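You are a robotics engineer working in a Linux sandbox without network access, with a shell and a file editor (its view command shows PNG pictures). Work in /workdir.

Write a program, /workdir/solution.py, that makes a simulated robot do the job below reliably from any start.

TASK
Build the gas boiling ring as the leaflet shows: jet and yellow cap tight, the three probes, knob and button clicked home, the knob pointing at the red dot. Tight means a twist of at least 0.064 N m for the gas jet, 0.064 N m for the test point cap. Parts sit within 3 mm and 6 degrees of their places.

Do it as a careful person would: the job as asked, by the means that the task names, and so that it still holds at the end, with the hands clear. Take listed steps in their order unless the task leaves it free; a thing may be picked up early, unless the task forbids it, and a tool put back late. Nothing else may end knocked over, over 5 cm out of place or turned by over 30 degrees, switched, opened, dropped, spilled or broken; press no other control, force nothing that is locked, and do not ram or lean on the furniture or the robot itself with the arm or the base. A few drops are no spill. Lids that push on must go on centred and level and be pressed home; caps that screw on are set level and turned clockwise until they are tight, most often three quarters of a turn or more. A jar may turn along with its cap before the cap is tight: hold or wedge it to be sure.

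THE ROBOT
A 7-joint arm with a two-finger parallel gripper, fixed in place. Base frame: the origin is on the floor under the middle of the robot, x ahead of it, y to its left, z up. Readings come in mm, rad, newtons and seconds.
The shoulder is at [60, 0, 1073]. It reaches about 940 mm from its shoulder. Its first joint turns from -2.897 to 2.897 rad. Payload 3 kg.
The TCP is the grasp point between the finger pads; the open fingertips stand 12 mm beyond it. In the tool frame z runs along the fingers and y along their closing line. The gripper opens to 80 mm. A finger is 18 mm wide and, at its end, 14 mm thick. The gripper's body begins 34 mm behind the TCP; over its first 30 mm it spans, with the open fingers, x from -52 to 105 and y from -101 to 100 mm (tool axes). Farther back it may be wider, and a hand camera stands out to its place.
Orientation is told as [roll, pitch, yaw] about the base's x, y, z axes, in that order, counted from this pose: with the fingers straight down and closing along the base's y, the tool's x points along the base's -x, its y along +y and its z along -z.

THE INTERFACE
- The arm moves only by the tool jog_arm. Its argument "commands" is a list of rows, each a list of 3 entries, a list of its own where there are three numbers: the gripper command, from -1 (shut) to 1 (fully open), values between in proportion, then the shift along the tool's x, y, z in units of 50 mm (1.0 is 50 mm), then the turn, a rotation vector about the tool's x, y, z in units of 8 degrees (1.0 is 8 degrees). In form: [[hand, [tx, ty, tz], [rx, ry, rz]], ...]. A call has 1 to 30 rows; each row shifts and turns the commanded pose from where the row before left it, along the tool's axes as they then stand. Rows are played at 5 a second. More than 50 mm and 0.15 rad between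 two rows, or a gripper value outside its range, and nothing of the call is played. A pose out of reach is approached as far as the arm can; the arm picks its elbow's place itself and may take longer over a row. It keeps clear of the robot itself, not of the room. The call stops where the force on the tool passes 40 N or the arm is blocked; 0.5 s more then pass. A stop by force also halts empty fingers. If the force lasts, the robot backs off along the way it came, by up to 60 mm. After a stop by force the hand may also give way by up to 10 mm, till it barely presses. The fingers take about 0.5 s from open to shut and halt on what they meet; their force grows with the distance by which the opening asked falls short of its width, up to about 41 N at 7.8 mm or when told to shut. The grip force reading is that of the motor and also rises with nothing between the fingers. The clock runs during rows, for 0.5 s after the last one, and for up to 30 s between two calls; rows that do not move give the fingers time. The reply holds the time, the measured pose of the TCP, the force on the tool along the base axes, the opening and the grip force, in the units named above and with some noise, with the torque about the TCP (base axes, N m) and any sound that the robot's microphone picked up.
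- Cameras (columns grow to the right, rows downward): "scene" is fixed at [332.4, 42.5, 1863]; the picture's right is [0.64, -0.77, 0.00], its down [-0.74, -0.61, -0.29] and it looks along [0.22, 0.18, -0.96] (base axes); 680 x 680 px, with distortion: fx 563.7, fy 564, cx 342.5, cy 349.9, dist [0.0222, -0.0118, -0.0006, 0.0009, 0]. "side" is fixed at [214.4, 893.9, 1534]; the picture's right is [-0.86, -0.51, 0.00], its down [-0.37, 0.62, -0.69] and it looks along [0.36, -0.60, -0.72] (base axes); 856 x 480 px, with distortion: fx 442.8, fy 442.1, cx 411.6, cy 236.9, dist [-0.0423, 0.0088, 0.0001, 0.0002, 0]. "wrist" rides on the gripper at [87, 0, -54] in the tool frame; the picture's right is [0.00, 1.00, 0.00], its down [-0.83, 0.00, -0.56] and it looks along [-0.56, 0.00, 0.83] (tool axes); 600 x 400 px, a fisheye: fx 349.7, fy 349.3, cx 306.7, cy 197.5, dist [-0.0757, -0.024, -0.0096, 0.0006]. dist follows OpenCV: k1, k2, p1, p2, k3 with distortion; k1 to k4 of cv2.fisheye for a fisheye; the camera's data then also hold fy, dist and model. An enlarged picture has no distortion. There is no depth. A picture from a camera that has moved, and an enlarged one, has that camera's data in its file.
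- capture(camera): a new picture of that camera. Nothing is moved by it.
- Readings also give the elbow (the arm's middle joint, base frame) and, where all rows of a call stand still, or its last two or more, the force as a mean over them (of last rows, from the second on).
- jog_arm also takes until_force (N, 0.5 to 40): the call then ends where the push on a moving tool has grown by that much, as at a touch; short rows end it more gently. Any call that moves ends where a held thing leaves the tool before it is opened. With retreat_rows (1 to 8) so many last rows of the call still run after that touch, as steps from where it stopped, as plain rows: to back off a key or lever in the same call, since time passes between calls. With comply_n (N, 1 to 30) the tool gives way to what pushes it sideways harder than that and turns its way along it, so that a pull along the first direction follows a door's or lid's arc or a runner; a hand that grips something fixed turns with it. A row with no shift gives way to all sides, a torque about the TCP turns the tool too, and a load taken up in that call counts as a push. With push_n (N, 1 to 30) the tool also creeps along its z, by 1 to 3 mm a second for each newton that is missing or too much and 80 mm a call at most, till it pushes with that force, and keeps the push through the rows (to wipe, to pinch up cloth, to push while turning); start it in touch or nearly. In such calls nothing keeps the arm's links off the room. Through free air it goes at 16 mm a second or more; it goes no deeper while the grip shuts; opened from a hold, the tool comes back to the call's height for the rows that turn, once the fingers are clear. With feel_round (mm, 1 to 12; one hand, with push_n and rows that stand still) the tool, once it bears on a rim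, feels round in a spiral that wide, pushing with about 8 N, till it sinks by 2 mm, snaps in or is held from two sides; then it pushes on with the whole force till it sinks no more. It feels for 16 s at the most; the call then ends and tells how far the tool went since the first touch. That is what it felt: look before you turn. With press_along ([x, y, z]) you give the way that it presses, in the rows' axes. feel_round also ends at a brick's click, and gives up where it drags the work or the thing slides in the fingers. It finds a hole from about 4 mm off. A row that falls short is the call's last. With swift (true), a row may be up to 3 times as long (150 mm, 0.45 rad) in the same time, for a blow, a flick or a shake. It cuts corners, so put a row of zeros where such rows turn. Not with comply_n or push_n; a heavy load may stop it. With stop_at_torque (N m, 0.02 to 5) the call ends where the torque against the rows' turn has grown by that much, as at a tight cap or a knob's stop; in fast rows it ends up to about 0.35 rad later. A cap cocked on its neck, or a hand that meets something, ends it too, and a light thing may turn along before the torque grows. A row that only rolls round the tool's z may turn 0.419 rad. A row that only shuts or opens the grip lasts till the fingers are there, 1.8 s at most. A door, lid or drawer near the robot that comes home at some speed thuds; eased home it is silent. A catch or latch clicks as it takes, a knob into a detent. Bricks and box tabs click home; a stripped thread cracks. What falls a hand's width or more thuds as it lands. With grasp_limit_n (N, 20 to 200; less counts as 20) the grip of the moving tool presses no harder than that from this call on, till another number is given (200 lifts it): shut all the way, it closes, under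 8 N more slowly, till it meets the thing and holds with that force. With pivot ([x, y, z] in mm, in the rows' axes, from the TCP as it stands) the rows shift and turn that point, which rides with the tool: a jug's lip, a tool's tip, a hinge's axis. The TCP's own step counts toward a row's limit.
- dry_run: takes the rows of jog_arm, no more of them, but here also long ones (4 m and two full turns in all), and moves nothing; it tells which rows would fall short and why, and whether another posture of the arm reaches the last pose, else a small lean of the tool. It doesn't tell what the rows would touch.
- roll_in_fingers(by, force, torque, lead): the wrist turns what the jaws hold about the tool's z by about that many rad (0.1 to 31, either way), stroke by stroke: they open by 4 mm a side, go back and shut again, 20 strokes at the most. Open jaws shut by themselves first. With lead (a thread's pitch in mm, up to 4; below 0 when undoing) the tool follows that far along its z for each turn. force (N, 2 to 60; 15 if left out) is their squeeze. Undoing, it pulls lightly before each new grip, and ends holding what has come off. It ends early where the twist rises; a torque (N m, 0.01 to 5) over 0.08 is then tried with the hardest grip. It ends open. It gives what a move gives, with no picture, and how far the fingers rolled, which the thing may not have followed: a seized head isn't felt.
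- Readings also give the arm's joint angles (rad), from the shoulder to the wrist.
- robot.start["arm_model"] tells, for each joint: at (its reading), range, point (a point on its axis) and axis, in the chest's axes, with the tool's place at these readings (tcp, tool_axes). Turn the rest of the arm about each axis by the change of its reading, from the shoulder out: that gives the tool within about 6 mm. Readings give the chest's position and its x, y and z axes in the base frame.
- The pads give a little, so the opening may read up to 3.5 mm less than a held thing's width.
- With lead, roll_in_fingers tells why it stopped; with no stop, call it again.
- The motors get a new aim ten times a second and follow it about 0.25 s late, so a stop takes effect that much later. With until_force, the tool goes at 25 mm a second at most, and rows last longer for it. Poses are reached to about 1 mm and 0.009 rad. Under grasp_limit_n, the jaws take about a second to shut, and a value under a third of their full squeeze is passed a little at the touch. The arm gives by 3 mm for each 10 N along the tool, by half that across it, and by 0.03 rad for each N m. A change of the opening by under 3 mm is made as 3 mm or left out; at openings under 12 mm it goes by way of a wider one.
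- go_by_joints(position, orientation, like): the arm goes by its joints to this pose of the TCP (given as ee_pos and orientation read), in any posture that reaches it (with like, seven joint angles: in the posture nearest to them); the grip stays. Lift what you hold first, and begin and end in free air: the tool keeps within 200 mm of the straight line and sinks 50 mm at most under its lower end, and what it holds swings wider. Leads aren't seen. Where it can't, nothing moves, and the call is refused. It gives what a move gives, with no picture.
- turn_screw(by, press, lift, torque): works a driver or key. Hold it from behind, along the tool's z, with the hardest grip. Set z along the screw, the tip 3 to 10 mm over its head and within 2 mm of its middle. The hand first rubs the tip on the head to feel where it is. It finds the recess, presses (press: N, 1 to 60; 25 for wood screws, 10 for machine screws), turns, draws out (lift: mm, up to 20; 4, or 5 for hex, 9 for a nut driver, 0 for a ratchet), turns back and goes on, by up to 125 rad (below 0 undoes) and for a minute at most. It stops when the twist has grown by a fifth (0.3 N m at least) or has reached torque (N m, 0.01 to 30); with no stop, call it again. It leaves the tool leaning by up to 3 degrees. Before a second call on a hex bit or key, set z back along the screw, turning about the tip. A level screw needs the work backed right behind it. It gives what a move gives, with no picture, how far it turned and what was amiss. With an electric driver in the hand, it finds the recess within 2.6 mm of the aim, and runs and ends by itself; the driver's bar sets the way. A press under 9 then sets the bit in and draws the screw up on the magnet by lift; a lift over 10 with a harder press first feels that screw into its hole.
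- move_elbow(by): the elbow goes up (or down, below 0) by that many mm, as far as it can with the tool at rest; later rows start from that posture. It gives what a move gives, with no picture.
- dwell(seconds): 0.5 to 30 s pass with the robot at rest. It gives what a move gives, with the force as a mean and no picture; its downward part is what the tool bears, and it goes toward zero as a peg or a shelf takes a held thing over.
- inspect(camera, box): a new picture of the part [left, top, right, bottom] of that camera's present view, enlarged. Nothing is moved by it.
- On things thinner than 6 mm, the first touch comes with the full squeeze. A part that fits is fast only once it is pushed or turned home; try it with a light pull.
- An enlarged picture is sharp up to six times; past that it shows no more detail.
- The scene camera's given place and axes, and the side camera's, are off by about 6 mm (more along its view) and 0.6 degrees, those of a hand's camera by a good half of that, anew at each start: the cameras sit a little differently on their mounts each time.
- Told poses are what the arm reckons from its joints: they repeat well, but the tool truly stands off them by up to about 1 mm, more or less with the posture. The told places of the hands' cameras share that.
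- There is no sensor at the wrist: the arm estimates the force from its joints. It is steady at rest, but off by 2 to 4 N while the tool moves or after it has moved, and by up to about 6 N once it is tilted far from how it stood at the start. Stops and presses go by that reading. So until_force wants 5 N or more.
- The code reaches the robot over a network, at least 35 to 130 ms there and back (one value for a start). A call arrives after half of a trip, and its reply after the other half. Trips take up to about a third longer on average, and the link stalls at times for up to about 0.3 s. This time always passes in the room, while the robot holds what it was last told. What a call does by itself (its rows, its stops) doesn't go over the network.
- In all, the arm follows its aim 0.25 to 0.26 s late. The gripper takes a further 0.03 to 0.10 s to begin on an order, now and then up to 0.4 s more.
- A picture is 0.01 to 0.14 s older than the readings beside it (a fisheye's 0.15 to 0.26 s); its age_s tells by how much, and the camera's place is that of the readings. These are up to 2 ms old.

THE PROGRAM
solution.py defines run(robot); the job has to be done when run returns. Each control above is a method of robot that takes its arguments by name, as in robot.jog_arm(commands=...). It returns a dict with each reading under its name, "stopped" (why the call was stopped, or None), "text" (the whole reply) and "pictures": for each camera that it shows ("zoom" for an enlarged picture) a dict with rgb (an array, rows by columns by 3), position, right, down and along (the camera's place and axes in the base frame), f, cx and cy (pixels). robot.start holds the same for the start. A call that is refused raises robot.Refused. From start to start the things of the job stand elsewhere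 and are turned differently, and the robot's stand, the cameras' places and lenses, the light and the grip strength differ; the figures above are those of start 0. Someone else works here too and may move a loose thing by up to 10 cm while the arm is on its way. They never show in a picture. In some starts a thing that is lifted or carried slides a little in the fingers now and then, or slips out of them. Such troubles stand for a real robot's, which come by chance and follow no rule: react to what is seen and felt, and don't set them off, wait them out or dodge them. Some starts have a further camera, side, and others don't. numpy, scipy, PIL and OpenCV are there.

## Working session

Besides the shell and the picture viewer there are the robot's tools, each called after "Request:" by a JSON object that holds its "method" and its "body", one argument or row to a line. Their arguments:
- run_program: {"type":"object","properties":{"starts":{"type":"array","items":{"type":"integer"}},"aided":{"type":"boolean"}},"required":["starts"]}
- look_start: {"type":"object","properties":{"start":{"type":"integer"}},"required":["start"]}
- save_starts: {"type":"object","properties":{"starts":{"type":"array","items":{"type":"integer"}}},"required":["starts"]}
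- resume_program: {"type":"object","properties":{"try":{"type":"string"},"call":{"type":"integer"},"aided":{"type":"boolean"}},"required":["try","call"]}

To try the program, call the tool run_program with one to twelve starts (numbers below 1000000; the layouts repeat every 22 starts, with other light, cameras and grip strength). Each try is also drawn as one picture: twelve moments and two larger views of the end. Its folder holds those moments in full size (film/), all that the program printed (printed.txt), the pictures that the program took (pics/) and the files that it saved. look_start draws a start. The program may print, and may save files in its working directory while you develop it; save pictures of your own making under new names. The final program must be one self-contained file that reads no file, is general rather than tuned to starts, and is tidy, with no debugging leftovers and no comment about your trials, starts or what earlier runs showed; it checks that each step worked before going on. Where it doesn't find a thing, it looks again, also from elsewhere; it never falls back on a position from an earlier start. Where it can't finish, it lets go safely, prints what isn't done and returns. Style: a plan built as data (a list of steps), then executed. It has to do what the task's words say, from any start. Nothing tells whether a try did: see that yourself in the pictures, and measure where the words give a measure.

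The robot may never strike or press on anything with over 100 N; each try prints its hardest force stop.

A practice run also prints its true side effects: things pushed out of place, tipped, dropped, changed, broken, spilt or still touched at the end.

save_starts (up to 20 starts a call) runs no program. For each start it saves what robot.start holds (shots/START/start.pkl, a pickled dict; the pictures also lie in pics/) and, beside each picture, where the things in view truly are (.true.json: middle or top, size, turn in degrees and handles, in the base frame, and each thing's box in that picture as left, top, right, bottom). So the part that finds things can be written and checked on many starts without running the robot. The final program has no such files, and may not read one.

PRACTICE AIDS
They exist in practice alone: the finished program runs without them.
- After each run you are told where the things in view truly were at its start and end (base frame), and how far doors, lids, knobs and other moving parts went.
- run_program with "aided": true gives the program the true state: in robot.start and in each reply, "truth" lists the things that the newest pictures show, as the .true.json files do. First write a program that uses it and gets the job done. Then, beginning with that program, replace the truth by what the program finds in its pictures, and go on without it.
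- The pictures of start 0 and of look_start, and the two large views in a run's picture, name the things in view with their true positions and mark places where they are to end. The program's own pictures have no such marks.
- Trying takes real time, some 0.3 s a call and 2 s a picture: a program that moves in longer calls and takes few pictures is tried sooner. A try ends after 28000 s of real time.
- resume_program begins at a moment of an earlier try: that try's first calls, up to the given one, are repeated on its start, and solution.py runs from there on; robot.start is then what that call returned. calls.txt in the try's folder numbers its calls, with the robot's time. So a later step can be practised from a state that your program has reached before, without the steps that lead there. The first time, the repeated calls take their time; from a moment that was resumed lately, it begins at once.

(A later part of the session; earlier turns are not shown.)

View /workdir/v/a.png

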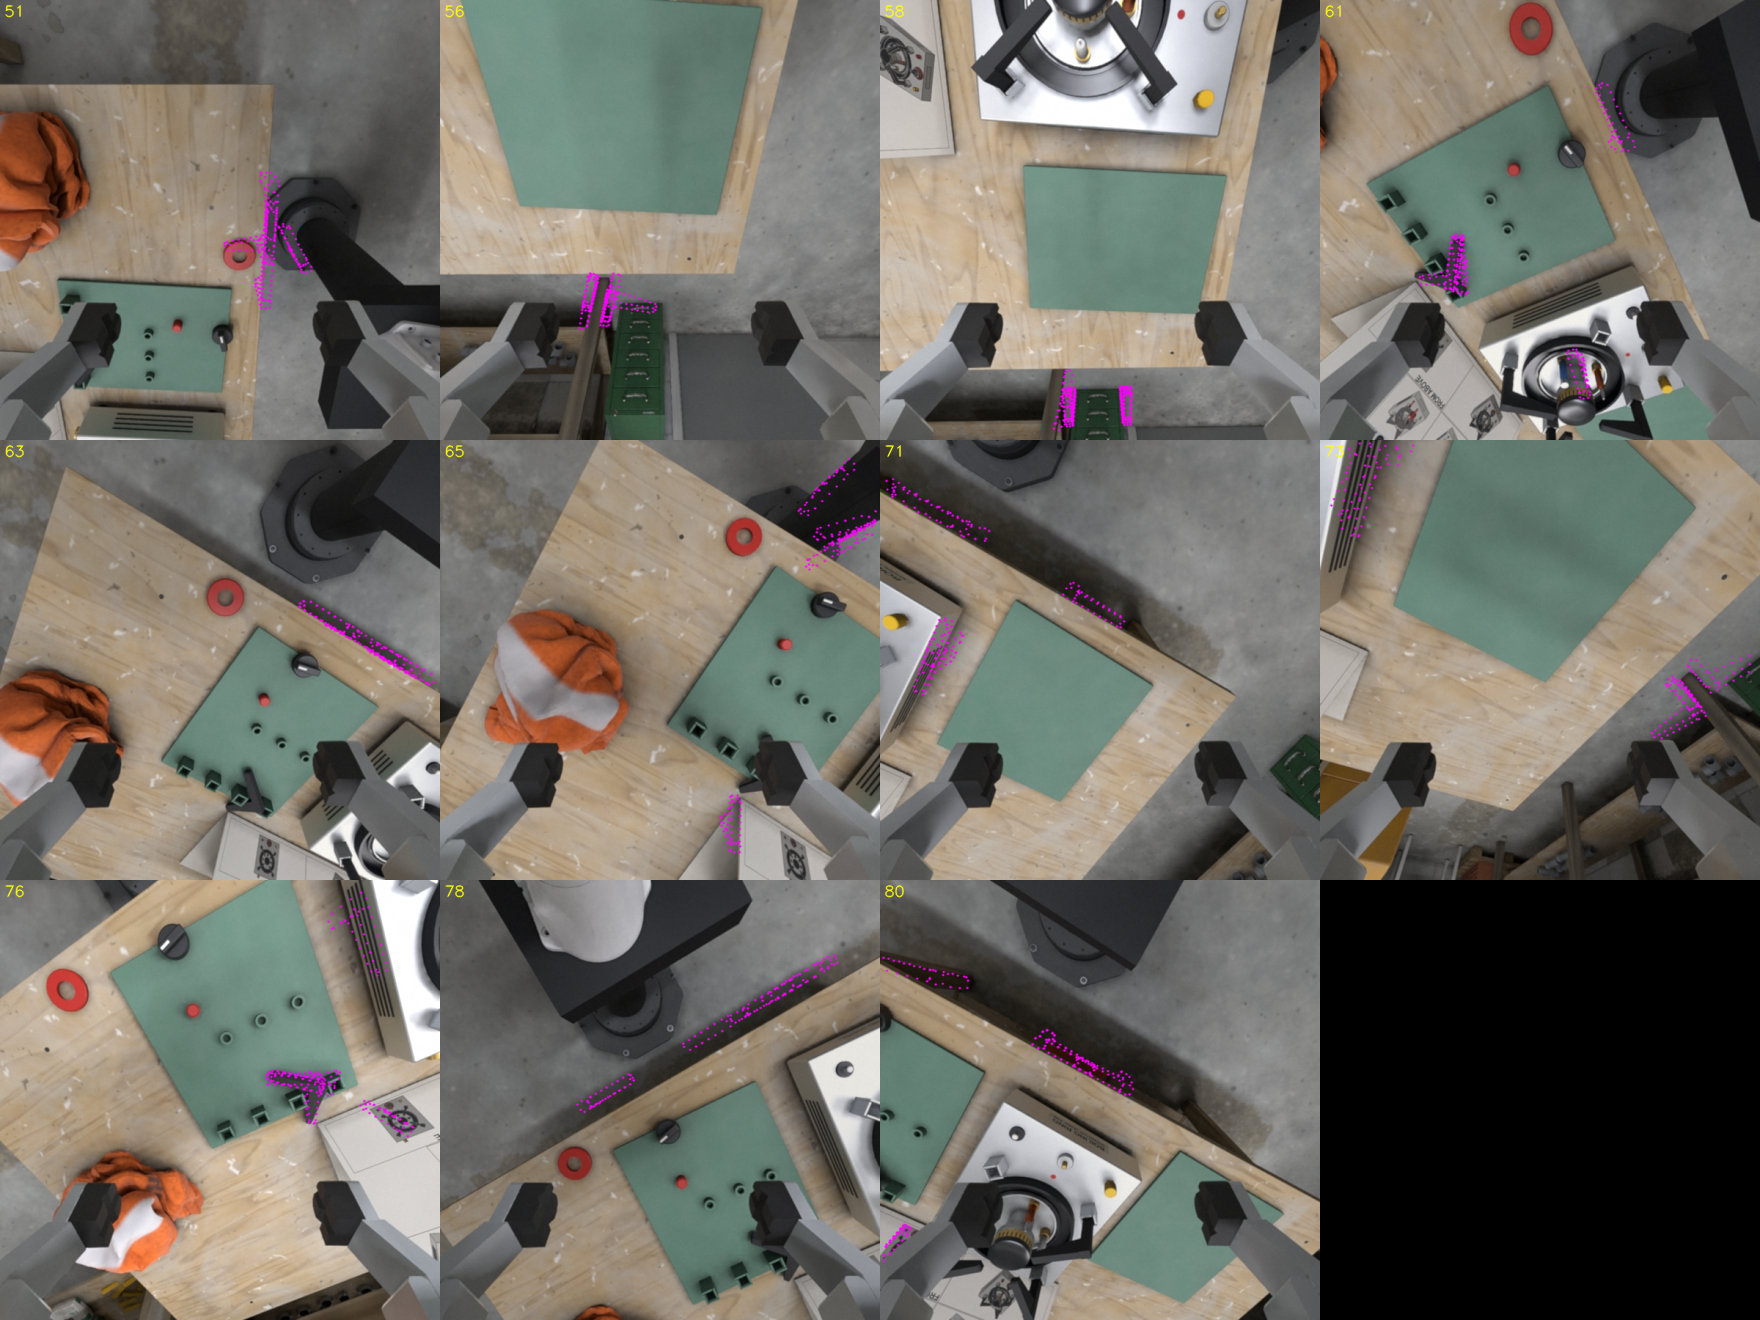

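```bash
cd /workdir && wc -l src/*.py && cat src/h_find.py
```

```text
   222 src/a_geom.py
   163 src/b_fit.py
    51 src/c_shapes.py
   135 src/d_arm.py
    77 src/e_relief.py
    48 src/f_eyes.py
   188 src/g_parts.py
   223 src/h_find.py
   268 src/i_bench.py
   277 src/j_hand.py
   206 src/k_scout.py
   408 src/l_job.py
  2266 total


# ---------------------------------------------------------------- finding things in pictures

BLOCK = 56
FAINT, SEEN, RIVAL, SURE = 0.08, 0.15, 0.3, 0.4
PROPPED = 0.45


def hues(rgb):
    """How much redder than green the colours are, how much greener than blue, and how light."""
    rgb = rgb + 6.0
    return np.log(rgb[..., 0] / rgb[..., 1]), np.log(rgb[..., 1] / rgb[..., 2]), rgb.max(axis=-1)


def paint(view, name):
    """How surely each pixel shows that paint (0 to 1); the robot's own fingers show none, nor do parts that are known."""
    if 'paints' not in view.kept:
        warm, sunny, light = hues(cv2.GaussianBlur(view.rgb.astype(np.float32), (0, 0), 1.0))
        warm, sunny = (hue - cast * ramp(light, 262, 245) for hue, cast in zip((warm, sunny), view.cast))
        tint = np.hypot(warm, sunny)
        green = ramp(warm, -0.09, -0.16) * ramp(sunny, -0.12, -0.04)
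        wood = ramp(warm + sunny, 0.12, 0.22) * ramp(warm, 0.0, 0.05) * ramp(tint, 0.6, 0.45) * ramp(light, 40, 60)
        golden = ramp(warm - 0.55 * sunny, 0.12, 0.0)
        glare = ramp(light, 215, 240) * ramp(sunny - 2.5 * warm, 0.0, 0.12)
        paints = dict(
            green=green, bench=np.maximum(green, wood), clear=np.ones_like(green),
            red=ramp(warm, 0.35, 0.5) * ramp(sunny - 0.3 * warm, 0.15, 0.03),
            yellow=ramp(sunny, 0.65, 0.9) * golden * ramp(light, 35, 55),
            brass=np.maximum(ramp(sunny, 0.33, 0.48) * ramp(sunny, 1.15, 0.9) * golden, glare),
            copper=ramp(warm, 0.2, 0.35) * ramp(sunny, 0.15, 0.3) * ramp(warm - 0.5 * sunny, 0.02, 0.12),
            orange=ramp(warm, 0.4, 0.5) * ramp(sunny, 0.25, 0.35) * ramp(light, 50, 70),
            blue=ramp(warm + sunny, -0.25, -0.45) * ramp(sunny, -0.05, -0.15),
            black=np.maximum(ramp(tint, 0.17, 0.09) * ramp(light, 190, 110), ramp(light, 55, 35)),
            white=ramp(tint, 0.2, 0.11) * ramp(light, 70, 120),
            steel=ramp(tint, 0.22, 0.1) * ramp(light, 45, 75))
        clear = np.prod([~view.cover(*screen) for screen in hand_screens(view)], axis=0)
        for part in view.known:
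            paints[part.kind.paint] = paints[part.kind.paint] * ~view.cover(part.kind.mesh, part.pose)
        view.kept['paints'] = {key: (mask * clear).astype(np.float32) for key, mask in paints.items()}
    return view.kept['paints'][name]


def paint_at(view, name, points):
    """The same at those of the points that lie in the picture."""
    pixels = view.project(points)
    columns, rows = np.rint(pixels[view.inside(pixels)]).astype(int).T
    return paint(view, name)[rows, columns]


def hand_screens(view):
    return [] if view.tool is None else [(fingers(round(view.opening + 0.5)), view.tool), (PALM_FACE, view.tool)]


def fit(mesh, T, views, spread, reaches, screens=(), count=220, frame=None, colour=None):
    """The pose near T that suits the pictures, and how well each of them bears it out (0 to 1).

    The spread tells how far T may be off along the frame's axes (mm) and about them (rad)."""
    frame = pose(apply(T, mesh.middle)) if frame is None else frame
    rest = inverse(frame) @ T

    def placed(values):
        return frame @ pose(values[:3], values[3:]) @ rest

    def seen(values):
        return [apply(inverse(trace.view.camera) @ placed(values), trace.points) for trace in traces]

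    values = np.zeros(6)
    for reach in reaches:
        traces = [Trace(view, mesh, placed(values), reach, count, [*screens, *hand_screens(view)], colour) for view in views]
        values = adjust(traces, seen, values, spread, reach)
    return placed(values), np.array([trace.support(points, reaches[-1] / 2) for trace, points in zip(traces, seen(values))])


def halo(view, mesh, T):
    """Points just outside the solids, as the camera sees them."""
    middle = apply(T, mesh.middle)
    hull = cv2.convexHull(view.project(apply(T, mesh.corners)).astype(np.float32))[:, 0]
    hull = np.vstack([hull, hull[:1]])
    ends = np.r_[0, np.cumsum(np.linalg.norm(np.diff(hull, axis=0), axis=1))]
    pixels = np.array([np.interp(np.linspace(0, ends[-1], 24, False), ends, values) for values in hull.T]).T
    pixels += unit(pixels - hull.mean(axis=0)) * (1 + 0.8 * view.scale(middle))
    return view.eye + view.rays(pixels) * np.linalg.norm(middle - view.eye)


def search(view, shape, poses, radius, step, colour='clear', share=0.5):
    """Slides the shape in each pose over the level; gives (score, pose) at the best place of each, the highest first."""
    marks = np.linspace(-radius, radius, 2 * round(radius / step) + 1)
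    shifts = np.stack(np.meshgrid(marks, marks, 0), axis=-1).reshape(-1, 3)
    grain = view.grain(step * view.scale(apply(poses[0], shape(poses[0]).middle)) * 0.6, colour)
    to_camera, found = inverse(view.camera), []
    slides = (shifts @ to_camera[:3, :3].T).astype(np.float32)[:, None]

    def swept(picture, points):
        pixels = view.flatten(points.astype(np.float32) + slides).astype(np.float32)
        return cv2.remap(picture, pixels, None, cv2.INTER_LINEAR)

    for T in poses:
        mesh = shape(T)
        spacing = mesh.size / (14 if mesh.size < 150 else 22)
        points, tangents = mesh.along(*mesh.outline(apply(inverse(T), view.eye), spacing)[:2])
        seen = apply(to_camera @ T, points)
        way = unit(view.flatten(apply(to_camera @ T, points + 0.1 * tangents)) - view.flatten(seen)) @ [1, 1j]
        edges = (swept(grain, seen).view(np.complex64)[..., 0] @ -np.conj(way ** 2)).real / (len(points) + 8)
        painted = swept(paint(view, colour), apply(to_camera @ T, mesh.core(30))).mean(axis=1)
        scores = (edges + 0.08) * ramp(painted, 0, 1.4 * share)
        if colour in VIVID:
            scores *= painted * (1 - swept(paint(view, colour), apply(to_camera, halo(view, mesh, T))).mean(axis=1)) ** 2
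        found.append((scores.max(), shifted(T, shifts[np.argmax(scores)])))
    return sorted(found, key=lambda pair: -pair[0])


def paint_share(view, mesh, T, name, screens=()):
    """How much of what the picture shows of the solids has that paint."""
    points = apply(T, mesh.core(300))
    values = paint_at(view, name, points[view.sees(points, [*screens, *hand_screens(view)])])
    return float(values.sum() / (len(values) + 10))


def resting(kind, turn, place, ground):
    """The part so turned, with its middle over the place, as low as it can lie there."""
    drop = np.min(apply(turn, kind.mesh.corners - kind.mesh.middle)[:, 2])
    height = ground.support(place)
    if 0.2 < abs(turn[2, 2]) < 0.99 and height < ground.floor + 2 * MAT and not ground.is_flat(place, kind.mesh.size / 2 + 6):
        height = ground.floor
    return pose((*place[:2], height - drop)) @ turn @ pose(-kind.mesh.middle)


def sweep(view, kind, ground, blocks, turns):
    """The part's likeliest pose in each pictured block of the bench that has its paint: (score, pose)."""
    found = []
    for place in blocks:
        pixel, scale = view.project(place + kind.mesh.middle[2] * Z), view.scale(place)
        if not view.inside(pixel) or scale < 0.5 * view.f / (view.eye - place)[2]:
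            continue
        half, colour = (BLOCK + kind.mesh.size) * scale / 2, kind.colour(place[2])
        window = tuple(slice(max(int(at - half), 0), int(at + half)) for at in pixel[::-1])
        if (paint(view, 'bench' if place[2] < ground.floor + 30 else 'clear')[window].mean() > 0.2
                and paint(view, colour)[window].sum() > 0.015 * (kind.mesh.size * scale) ** 2 * kind.share):
            poses = [resting(kind, turn, place, ground) for turn in turns]
            step = np.clip(kind.mesh.size / 20, 1.5, 3)
            found.append(search(view, kind.shown, poses, BLOCK / 2, step, colour, kind.share)[0])
    return found


def likeness(kind, mesh, T, views, supports, screens=()):
    """How surely each picture shows that part at that pose."""
    colour = kind.colour(T[2, 3])
    shares = np.array([paint_share(view, mesh, T, colour, screens) for view in views])
    spills = np.array([paint_at(view, colour, halo(view, mesh, T)).sum() / 24 for view in views])
    return supports * ramp(shares, 0.03, kind.share) * (1 - spills * (colour in VIVID))


def stands_out(view, mesh, T, screens):
    """How much of the solids' outline is an edge that is black within, and lighter or the bench without."""
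    trace = Trace(view, mesh, T, 1, 160, [*screens, *hand_screens(view)])
    if trace.rim.sum() < 4:
        return 0.0
    edge = ramp(trace.match(apply(inverse(view.camera) @ T, trace.points), max(0.5, 1 / trace.scale))[1], 0.05, 0.25)
    covered, light = view.cover(mesh, T, 0), view.smooth(1.0).max(axis=-1)
    sides = [tuple(np.clip(np.rint(trace.pixels + way * (1 + 1.3 * trace.scale) * trace.normals), 0, view.size - 1).astype(int).T[::-1])
             for way in (1, -1)]
    shares = []
    for within, without in (sides, sides[::-1]):
        contrast = np.maximum(ramp(light[without] / light[within], 1.07, 1.22), paint(view, 'bench')[without])
        shares += list((edge * contrast * paint(view, 'black')[within])[trace.rim & covered[within] & ~covered[without]])
    return sum(shares) / (len(shares) + 1)


def pointed(T, views):
    """The knob's pose, or that half a turn on: the one whose pointer lies on the white line."""
    line = np.linspace((0, 6, 28.2), (0, 15, 28.2), 8)
    return max((T, T @ spin(Z, np.pi)), key=lambda T: sum(view.sample(view.project(apply(T, line))).sum() for view in views))


def recognise(kind, views, place, radius, ground, fallen, known=(), screens=(), keen=True):
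    """The part's likeliest pose near the place, and how surely each picture shows it; the last one leads.

    A keen search also tries a part that is poorly borne out propped up on something, and higher or lower."""
    view, colour, size = views[-1], kind.colour(ground.support(place)), kind.mesh.size
    fine = max(1.5 / view.scale(place), 0.6)
    step = max(radius / 14, fine)
    flat = bool(kind.holder or ground.is_flat(place, 0.5 * size + 6))

    def fitted(T, lean, reach):
        mesh, spread, stages = kind.shown(T), [5, 5, 1.5 if len(views) == 1 else 4, lean, lean, 0.2], 3
        if lean == PROPPED:
            spread, stages = [size / 6] * 3 + [lean] * 3, 5
        T, supports = fit(mesh, T, views, spread, np.geomspace(reach, fine * len(views[-2:]), stages), screens, 160, colour=colour)
        if len(views) > 1:
            frame = pose(apply(T, mesh.middle), view.camera[:3, :3])
            T, supports[-1:] = fit(mesh, T, [view], [1, 1, 0.1, 0.01, 0.01, 0.01], (1.5, fine), screens, 160, frame, colour)
        scores = likeness(kind, mesh, T, views, supports, screens)
        scores *= [ramp(each.sees(apply(T, mesh.core(60)), screens).mean(), 0.2, 0.8) for each in views]
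        if colour == 'black':
            scores *= [ramp(stands_out(each, mesh, T, screens), 0.25, 0.62) for each in views]
        borne = T[2, 2] > 0.85 or ground.bears(apply(T, mesh.cloud(4.0)), apply(T, mesh.middle))
        return scores.mean() + scores[-1] + 0.06 * (T[2, 2] > 0.85) + 0.15 * borne, T, scores

    def searched(lean, count, reach):
        for way in fallen:
            poses = [resting(kind, turn, place, ground) for turn in kind.lies(way, lean < 0.1)]
            for _, T in search(view, kind.shown, poses, radius, step, colour, kind.share)[:count]:
                yield fitted(T, lean, max(1.5 * step, reach))

    def lifted(T, rise):
        middle = apply(T, kind.mesh.middle)
        sunk = ground.lowest(middle, 0.5 * size + 12) - apply(T, kind.mesh.corners)[:, 2].min()
        return shifted(T, max(rise, sunk - 0.5) * (view.eye - middle) / (view.eye - middle)[2])

    def better(best, others, margin):
        other = max(others, key=lambda entry: entry[0], default=best)
        return other if other[0] > best[0] + margin else best

    best = max([*(fitted(T, 0.1, 3) for T in known), *searched(0.015 if flat else 0.12, 2 + 2 * keen, 2)], key=lambda entry: entry[0])
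    if keen and best[2].mean() < SURE:
        reach = np.clip(size / 12, 2, 7)
        others = sorted(searched(PROPPED, 20 if kind.order == 1 else 8, reach), key=lambda entry: -entry[0])
        best = better(best, others + [fitted(T, PROPPED, reach) for _, T, _ in others[:5]], 0.1)
        rises = (-MAT, MAT, 2 * MAT) if len(views) > 1 or size > 45 else ()
        best = better(best, [fitted(lifted(best[1], rise), 0.1, 3) for rise in rises], 0.12)
    _, T, scores = better(best, [fitted(best[1], 0.1, 2)], 0.02)
    return pointed(T, views) if kind is KNOB else kind.squared(lifted(T, 0)), scores
```

```bash
cd /workdir && cat src/k_scout.py && cat dev/t35.py && cat dev/t37.py
```

```text
# ---------------------------------------------------------------- looking

SURVEYS = ([(-450, -110, 0.35), (-260, -10, 0.35), (260, -40, 0.35), (450, -50, 0.35), (500, 90, 0)],
           [(-330, -190, 0.35), (-400, 80, 0.35), (380, 100, 0.2), (330, -180, 0.35), (0, -200, 0.35)],
           [(-560, -60, 0.35), (-230, 120, 0.2), (0, 0, 0.2), (230, 120, 0.2), (560, -100, 0.35)])


class Scout:
    """Looks with the hand's camera, and keeps what is known of the bench up to date."""

    def __init__(self, hand, kinds):
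        self.hand, self.bench, self.eyes, self.kinds = hand, hand.bench, Eyes(hand.arm), kinds
        self.surveys, self.fruitless = iter(6 * SURVEYS), []

    def look(self, point, distance, radius, slant=0.45, unlike=()):
        self.hand.approach(self.eyes.viewpoint(self.bench.relief(), point, distance, slant, unlike))
        return self.eyes.zoom(point, radius)

    def find_site(self):
        """Finds the base and the leaflet behind it, and how the camera sits."""
        bench, arm = self.bench, self.hand.arm
        for azimuth in (0, 0.45, -0.45, 0.9, -0.9, 1.35, -1.35, 0.2, -0.2, 0.7, -0.7):
            guess = arm.shoulder * [1, 1, 0] + 600 * level(azimuth) + (BENCH_HEIGHT + PLATE) * Z
            base, score = find_base(self.look(guess, 560, 300, 0.3), guess)
            if score > 0.27:
                break
        else:
            raise Hitch('the base is not to be seen')
        bench.base = base
        over = self.look(bench.place(0, 60) + PLATE * Z, 560, 300, 0.3)
        bench.base = find_base(over, base[:3, 3])[0]
        self.eyes.cast = over.cast = colour_cast(bench.base, [over])
        over.kept.clear()
        front = pose(bench.place(0, 143), heading(bench.place(1, 0) - bench.place(0, 0)) * Z)
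        leaflet, score = find_leaflet(over, front)
        bench.leaflet = [leaflet] if score > 0.25 else [front @ spot(x, 10) for x in (-150, 150)]
        bench.furnish(Relief(BENCH_HEIGHT + 100))
        if not self.hand.held:
            arm.set_jaws(30)
        views = []
        for slant in (0.6, 0.6, 0.3):
            views.append(self.look(apply(bench.base, (0, -30, 0)), 240, 150, slant, views))
        bench.base, self.eyes.mount, score = calibrate(bench.base, views)
        if score < 0.2:
            raise Hitch('the base is not clearly seen')
        self.plate, self.eyes.cast = bench.base[2, 3], colour_cast(bench.base, [over, *views])

    def missing(self):
        """The kinds of the parts whose places are not known."""
        wanted = list(self.kinds)
        for part in self.bench.loose + self.bench.built() + [self.hand.held]:
            if part and part.kind in wanted:
                wanted.remove(part.kind)
        return wanted

    def collect(self, views, fallen):
        """Notes the missing parts that the pictures show; a doubtful or contested one gets a closer look."""
        bench, wanted = self.bench, self.missing()
        parts = find_parts(views, bench.ground, bench.blocks(90 if fallen else 30), wanted, bench.loose + bench.built(), fallen)
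        parts = [part for part in parts if bench.admits(part, FAINT)]
        bench.loose += parts
        contested = {kind for kind in wanted if sum(part.kind is kind for part in parts) > wanted.count(kind)}
        for part in parts:
            if (part.score < SURE or part.kind in contested) and not self.examine(part):
                part.score = 0
        for part in sorted(parts, key=lambda part: -part.score):
            if not part.score or part.kind not in wanted:
                bench.loose.remove(part)
                continue
            wanted.remove(part.kind)
            bench.note_holder(part)

    def survey(self, fallen):
        """Looks the bench over, from other places each time."""
        bench = self.bench
        views = [self.look(bench.place(right, away), 420, 250, slant) for right, away, slant in next(self.surveys, [])]
        if bench.ground.floor > self.plate:
            bench.furnish(map_ground(views, self.plate - PLATE))
        self.collect(views, fallen)

    def stock(self):
        """Finds the loose parts; looks again for those that do not stand as they should."""
        self.hand.arm.set_jaws(80)
        for fallen in (False, True):
            if self.missing():
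                self.survey(fallen)

    def refine(self, part, views, radius):
        """Sets the part's pose from the pictures, if the last one shows it; tells whether it does."""
        kind = part.kind
        T, scores = recognise(kind, views, part.middle, radius, self.bench.ground, (False, True), [part.pose],
                              self.bench.screens(part.middle, part))
        seen = self.bench.admits(Part(kind, T, scores[-1]))
        if seen:
            part.pose, part.score = T, scores[-1]
        return seen

    def examine(self, part, views=()):
        """A close picture of the part from another side than the given ones, or None where it is not near its noted place.

        The place of a part with no score is a mere guess."""
        size = part.kind.mesh.size
        view = self.look(part.middle, 190 + 0.5 * size, 45 + 0.55 * size, unlike=[*views, *self.fruitless])
        if not part.score:
            view.known = [other for other in self.bench.loose + self.bench.built() if other is not part]
        if self.refine(part, [*views, view], 20 if part.score else 20 + size / 4):
            return view
        view.kept.clear()
        self.fruitless = [view, *self.fruitless[:2]]
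        return None

    def locate(self, kind, choose):
        """The loose part of that kind that the function chooses, with a fresh picture of it."""
        bench = self.bench
        for _ in range(2 * len(SURVEYS) + 1):
            parts = [part for part in bench.loose if part.kind is kind]
            if not parts:
                self.survey(True)
                continue
            part = choose(parts)
            view = self.examine(part)
            if view and part.score < RIVAL:
                view = self.examine(part, [view])
            if view:
                return part, view
            view = self.look(part.middle, 330, 190, 0.35)
            bench.loose.remove(part)
            self.collect([view], True)
        raise Hitch(f'the {kind.name} is not to be seen')

    def follow_base(self, view):
        """Sets the base's pose anew from a close picture."""
        bench = self.bench
        start = raised(bench.base, self.plate - bench.base[2, 3])
        screens = bench.screens(bench.base[:3, 3]) + ([(self.hand.held.kind.mesh, self.hand.carried)] if self.hand.held else [])
        T, support = fit(BASE, start, [view], [3, 3, 0.4, 1e-3, 1e-3, 0.01], (4, 2.5, 1.5, 1, 0.7), screens, 600)
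        if support[0] < 0.12:
            self.find_site()
            self.survey(False)
            raise Hitch('the base has moved')
        bench.base = T

    def gauge(self, doubt=0.1):
        """Measures how the part sits in the fingers; gives the picture.

        It is taken to have sunk or swung only where the picture bears that out better by more than the doubt."""
        held = self.hand.held
        kind, wide = held.kind, held.kind is SPILL_RING
        view = self.eyes.zoom(self.hand.arm.tool[:3, 3] + 0.3 * (self.hand.carried - self.hand.arm.tool)[:3, 3], 100)
        frame = pose(view.tool[:3, 3], (heading(view.tool[:3, 1]) - np.pi / 2) * Z)
        before = inverse(frame) @ view.tool @ held.pose

        def best_of(sinks, swings, turns, spread):
            for sink, angle, turn, twist in itertools.product(sinks, swings, turns, kind.twists):
                start = frame @ pose(-sink * Z, angle * Y) @ spin(Z, turn) @ before @ twist
                T, support = fit(kind.mesh, start, [view], spread, (3, 1.8, 1, 0.6), frame=frame, colour=kind.colour(start[2, 3]))
                yield likeness(kind, kind.mesh, T, [view], support)[0] - 0.005 * abs(sink) - 0.1 * abs(angle), T

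        score, T = max(best_of([0], [0], [0], [0.8, 0.7, 1.2, 0.02, 0.003, 0.1]), key=lambda pair: pair[0])
        for sinks, swings in (((0, 3, -2), (0, 0.15, -0.15)), ((0, 4, 8, 12), np.arange(-1.35, 1.4, 0.3))):
            turns, spread = (0, -0.07, 0.07, -0.14, 0.14)[:5 if wide else 1], [0.25, 0.7, 2.5, 0.08 if wide else 0.02, 0.1, 0.1]
            other = max(best_of(sinks, swings, turns, spread), key=lambda pair: pair[0])
            if other[0] > score + (0 if wide else doubt * ramp(score, 0, 2 * SEEN)):
                score, T = other
            if score > 2 * SEEN:
                break
        if score < 0.7 * SEEN:
            raise Hitch(f'the {kind.name} is not seen in the fingers')
        T = inverse(view.tool) @ T
        held.pose = T if kind.order == 1 else T @ spin(Z, -rotvec(inverse(held.pose) @ T)[2])
        return view

    def seat_of(self, step, views):
        """Where the step's part is found near its seat, in the base's frame, and how surely."""
        bench, kind = self.bench, step.kind
        seat = bench.base @ step.seat
        screens = [(other.kind.mesh, bench.base @ at) for other, at in bench.fitted.items() if other is not step]
        screens.append((BASE, bench.base))

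        def best_of(starts, spread, reaches):
            for start in starts:
                T, supports = fit(kind.mesh, start, views, spread, reaches, screens, colour=kind.colour(seat[2, 3]))
                yield likeness(kind, kind.mesh, T, views, supports, screens).mean(), T

        starts = [raised(seat @ turn, height) for height in (0, 3.5, step.mouth) for turn in kind.twists]
        score, T = max(best_of(starts, [0.7, 0.7, 3, 0.05, 0.05, 0.2], (2.5, 1.5, 1, 0.6)), key=lambda pair: pair[0])
        if score < SURE and step.fix == 'lay':
            starts = [shifted(seat, far * level(way) + 4 * Z) for far in (5, 11) for way in circle(6)]
            other = max(best_of(starts, [4, 4, 3, 0.08, 0.08, 0.2], (5, 3, 1.5, 1, 0.6)), key=lambda pair: pair[0])
            if other[0] > score + 0.06:
                score, T = other
        return inverse(bench.base) @ T, score

    def verify(self, step, view):
        """Whether the step's part sits in its place, and its pose; a doubt is settled from another side."""
        kind, views = step.kind, [view]
        while True:
            at, score = self.seat_of(step, views)
            miss = inverse(step.seat) @ at
            turn = np.linalg.norm(rotvec(miss)) if kind.order == 1 else angle_between(miss[:3, 2], Z)
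            seated = np.linalg.norm(miss[:2, 3]) < 2.4 and -4 < miss[2, 3] < 2 and turn < 0.08
            if len(views) > 1 or seated and score > 0.25:
                return seated and score > SEEN, at
            views.append(self.look(apply(self.bench.base @ step.seat, kind.mesh.middle), 190, 60 + 0.4 * kind.mesh.size, 0.7, views))
from t21 import *
import show
run='runs/042_start21'; F=load(run); b=F.bench; k=PAN_REST
b.fitted={s:s.seat for s in PLAN[:12]}; b.loose=[p for p in b.loose if p.kind is not k]
V=[(n,v) for n,tag,v,s in show.views(run) if tag=='tile' and 50<n<82]
tp=np.array([680,-28,760.]); ims=[]
for n,v in V:
    v.known=b.built()+b.loose
    turns=k.lies(False)[:24]+k.lies(True)[::2]
    t0=time.time(); paint(v,'black'); t1=time.time()
    S=sweep(v,k,b.ground,b.blocks(90),turns); t2=time.time()
    marks=sorted([(s*(0.3+in_the_open(v,k,T,b.ground)),T,1-paint_at(v,'black',halo(v,k.mesh,T)).sum()/24) for s,T in S],key=lambda m:-m[0])
    r=[(i,round(float(s),2),round(float(h),2)) for i,(s,T,h) in enumerate(marks) if np.linalg.norm((apply(T,k.mesh.middle)-tp)[:2])<20]
    print(n,f'{t1-t0:.1f} {t2-t1:.1f} {time.time()-t2:.1f}',len(marks),[(round(float(s),2),round(float(h),2),int(T[2,2]>0.9)) for s,T,h in marks[:5]],r[:2],flush=True)
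    im=v.rgb.copy()
    for s,T,h in marks[:5]: im=draw(v,k.shown(T),T,60,im,col=(255,0,255))
    ims.append(im)
mont(ims,4,440,'v/a.png',[str(n) for n,v in V])
from t21 import *
import show
run='runs/042_start21'; F=load(run); b=F.bench; k=PAN_REST
b.fitted={s:s.seat for s in PLAN[:12]}
print(PAN_REST.least,len(PAN_REST.prone_holds))
b.loose=[p for p in b.loose if p.kind is not k]
A=show.views(run)
V=[(n,v) for n,tag,v,s in A if tag=='tile' and 26<n<112]
for i in range(10,25,5):
    t0=time.time()
    P=find_parts([v for n,v in V[i:i+5]],b.ground,b.blocks(90),[k],b.loose+b.built(),True)
    print(V[i][0],f'{time.time()-t0:.0f}s',[(round(p.score,2),p.middle,p.pose[:3,2]) for p in P],flush=True)
for n,tag,v,s in A:
    if n==208:
        p=Part(k,resting(k,np.eye(4),np.array([640,195,800.]),b.ground)); v.known=b.built()
        T,sc=recognise(k,[v],p.middle,40,b.ground,(False,True),[p.pose],b.screens(p.middle,p)); print(sc,apply(T,k.mesh.middle),T[:3,2])
```

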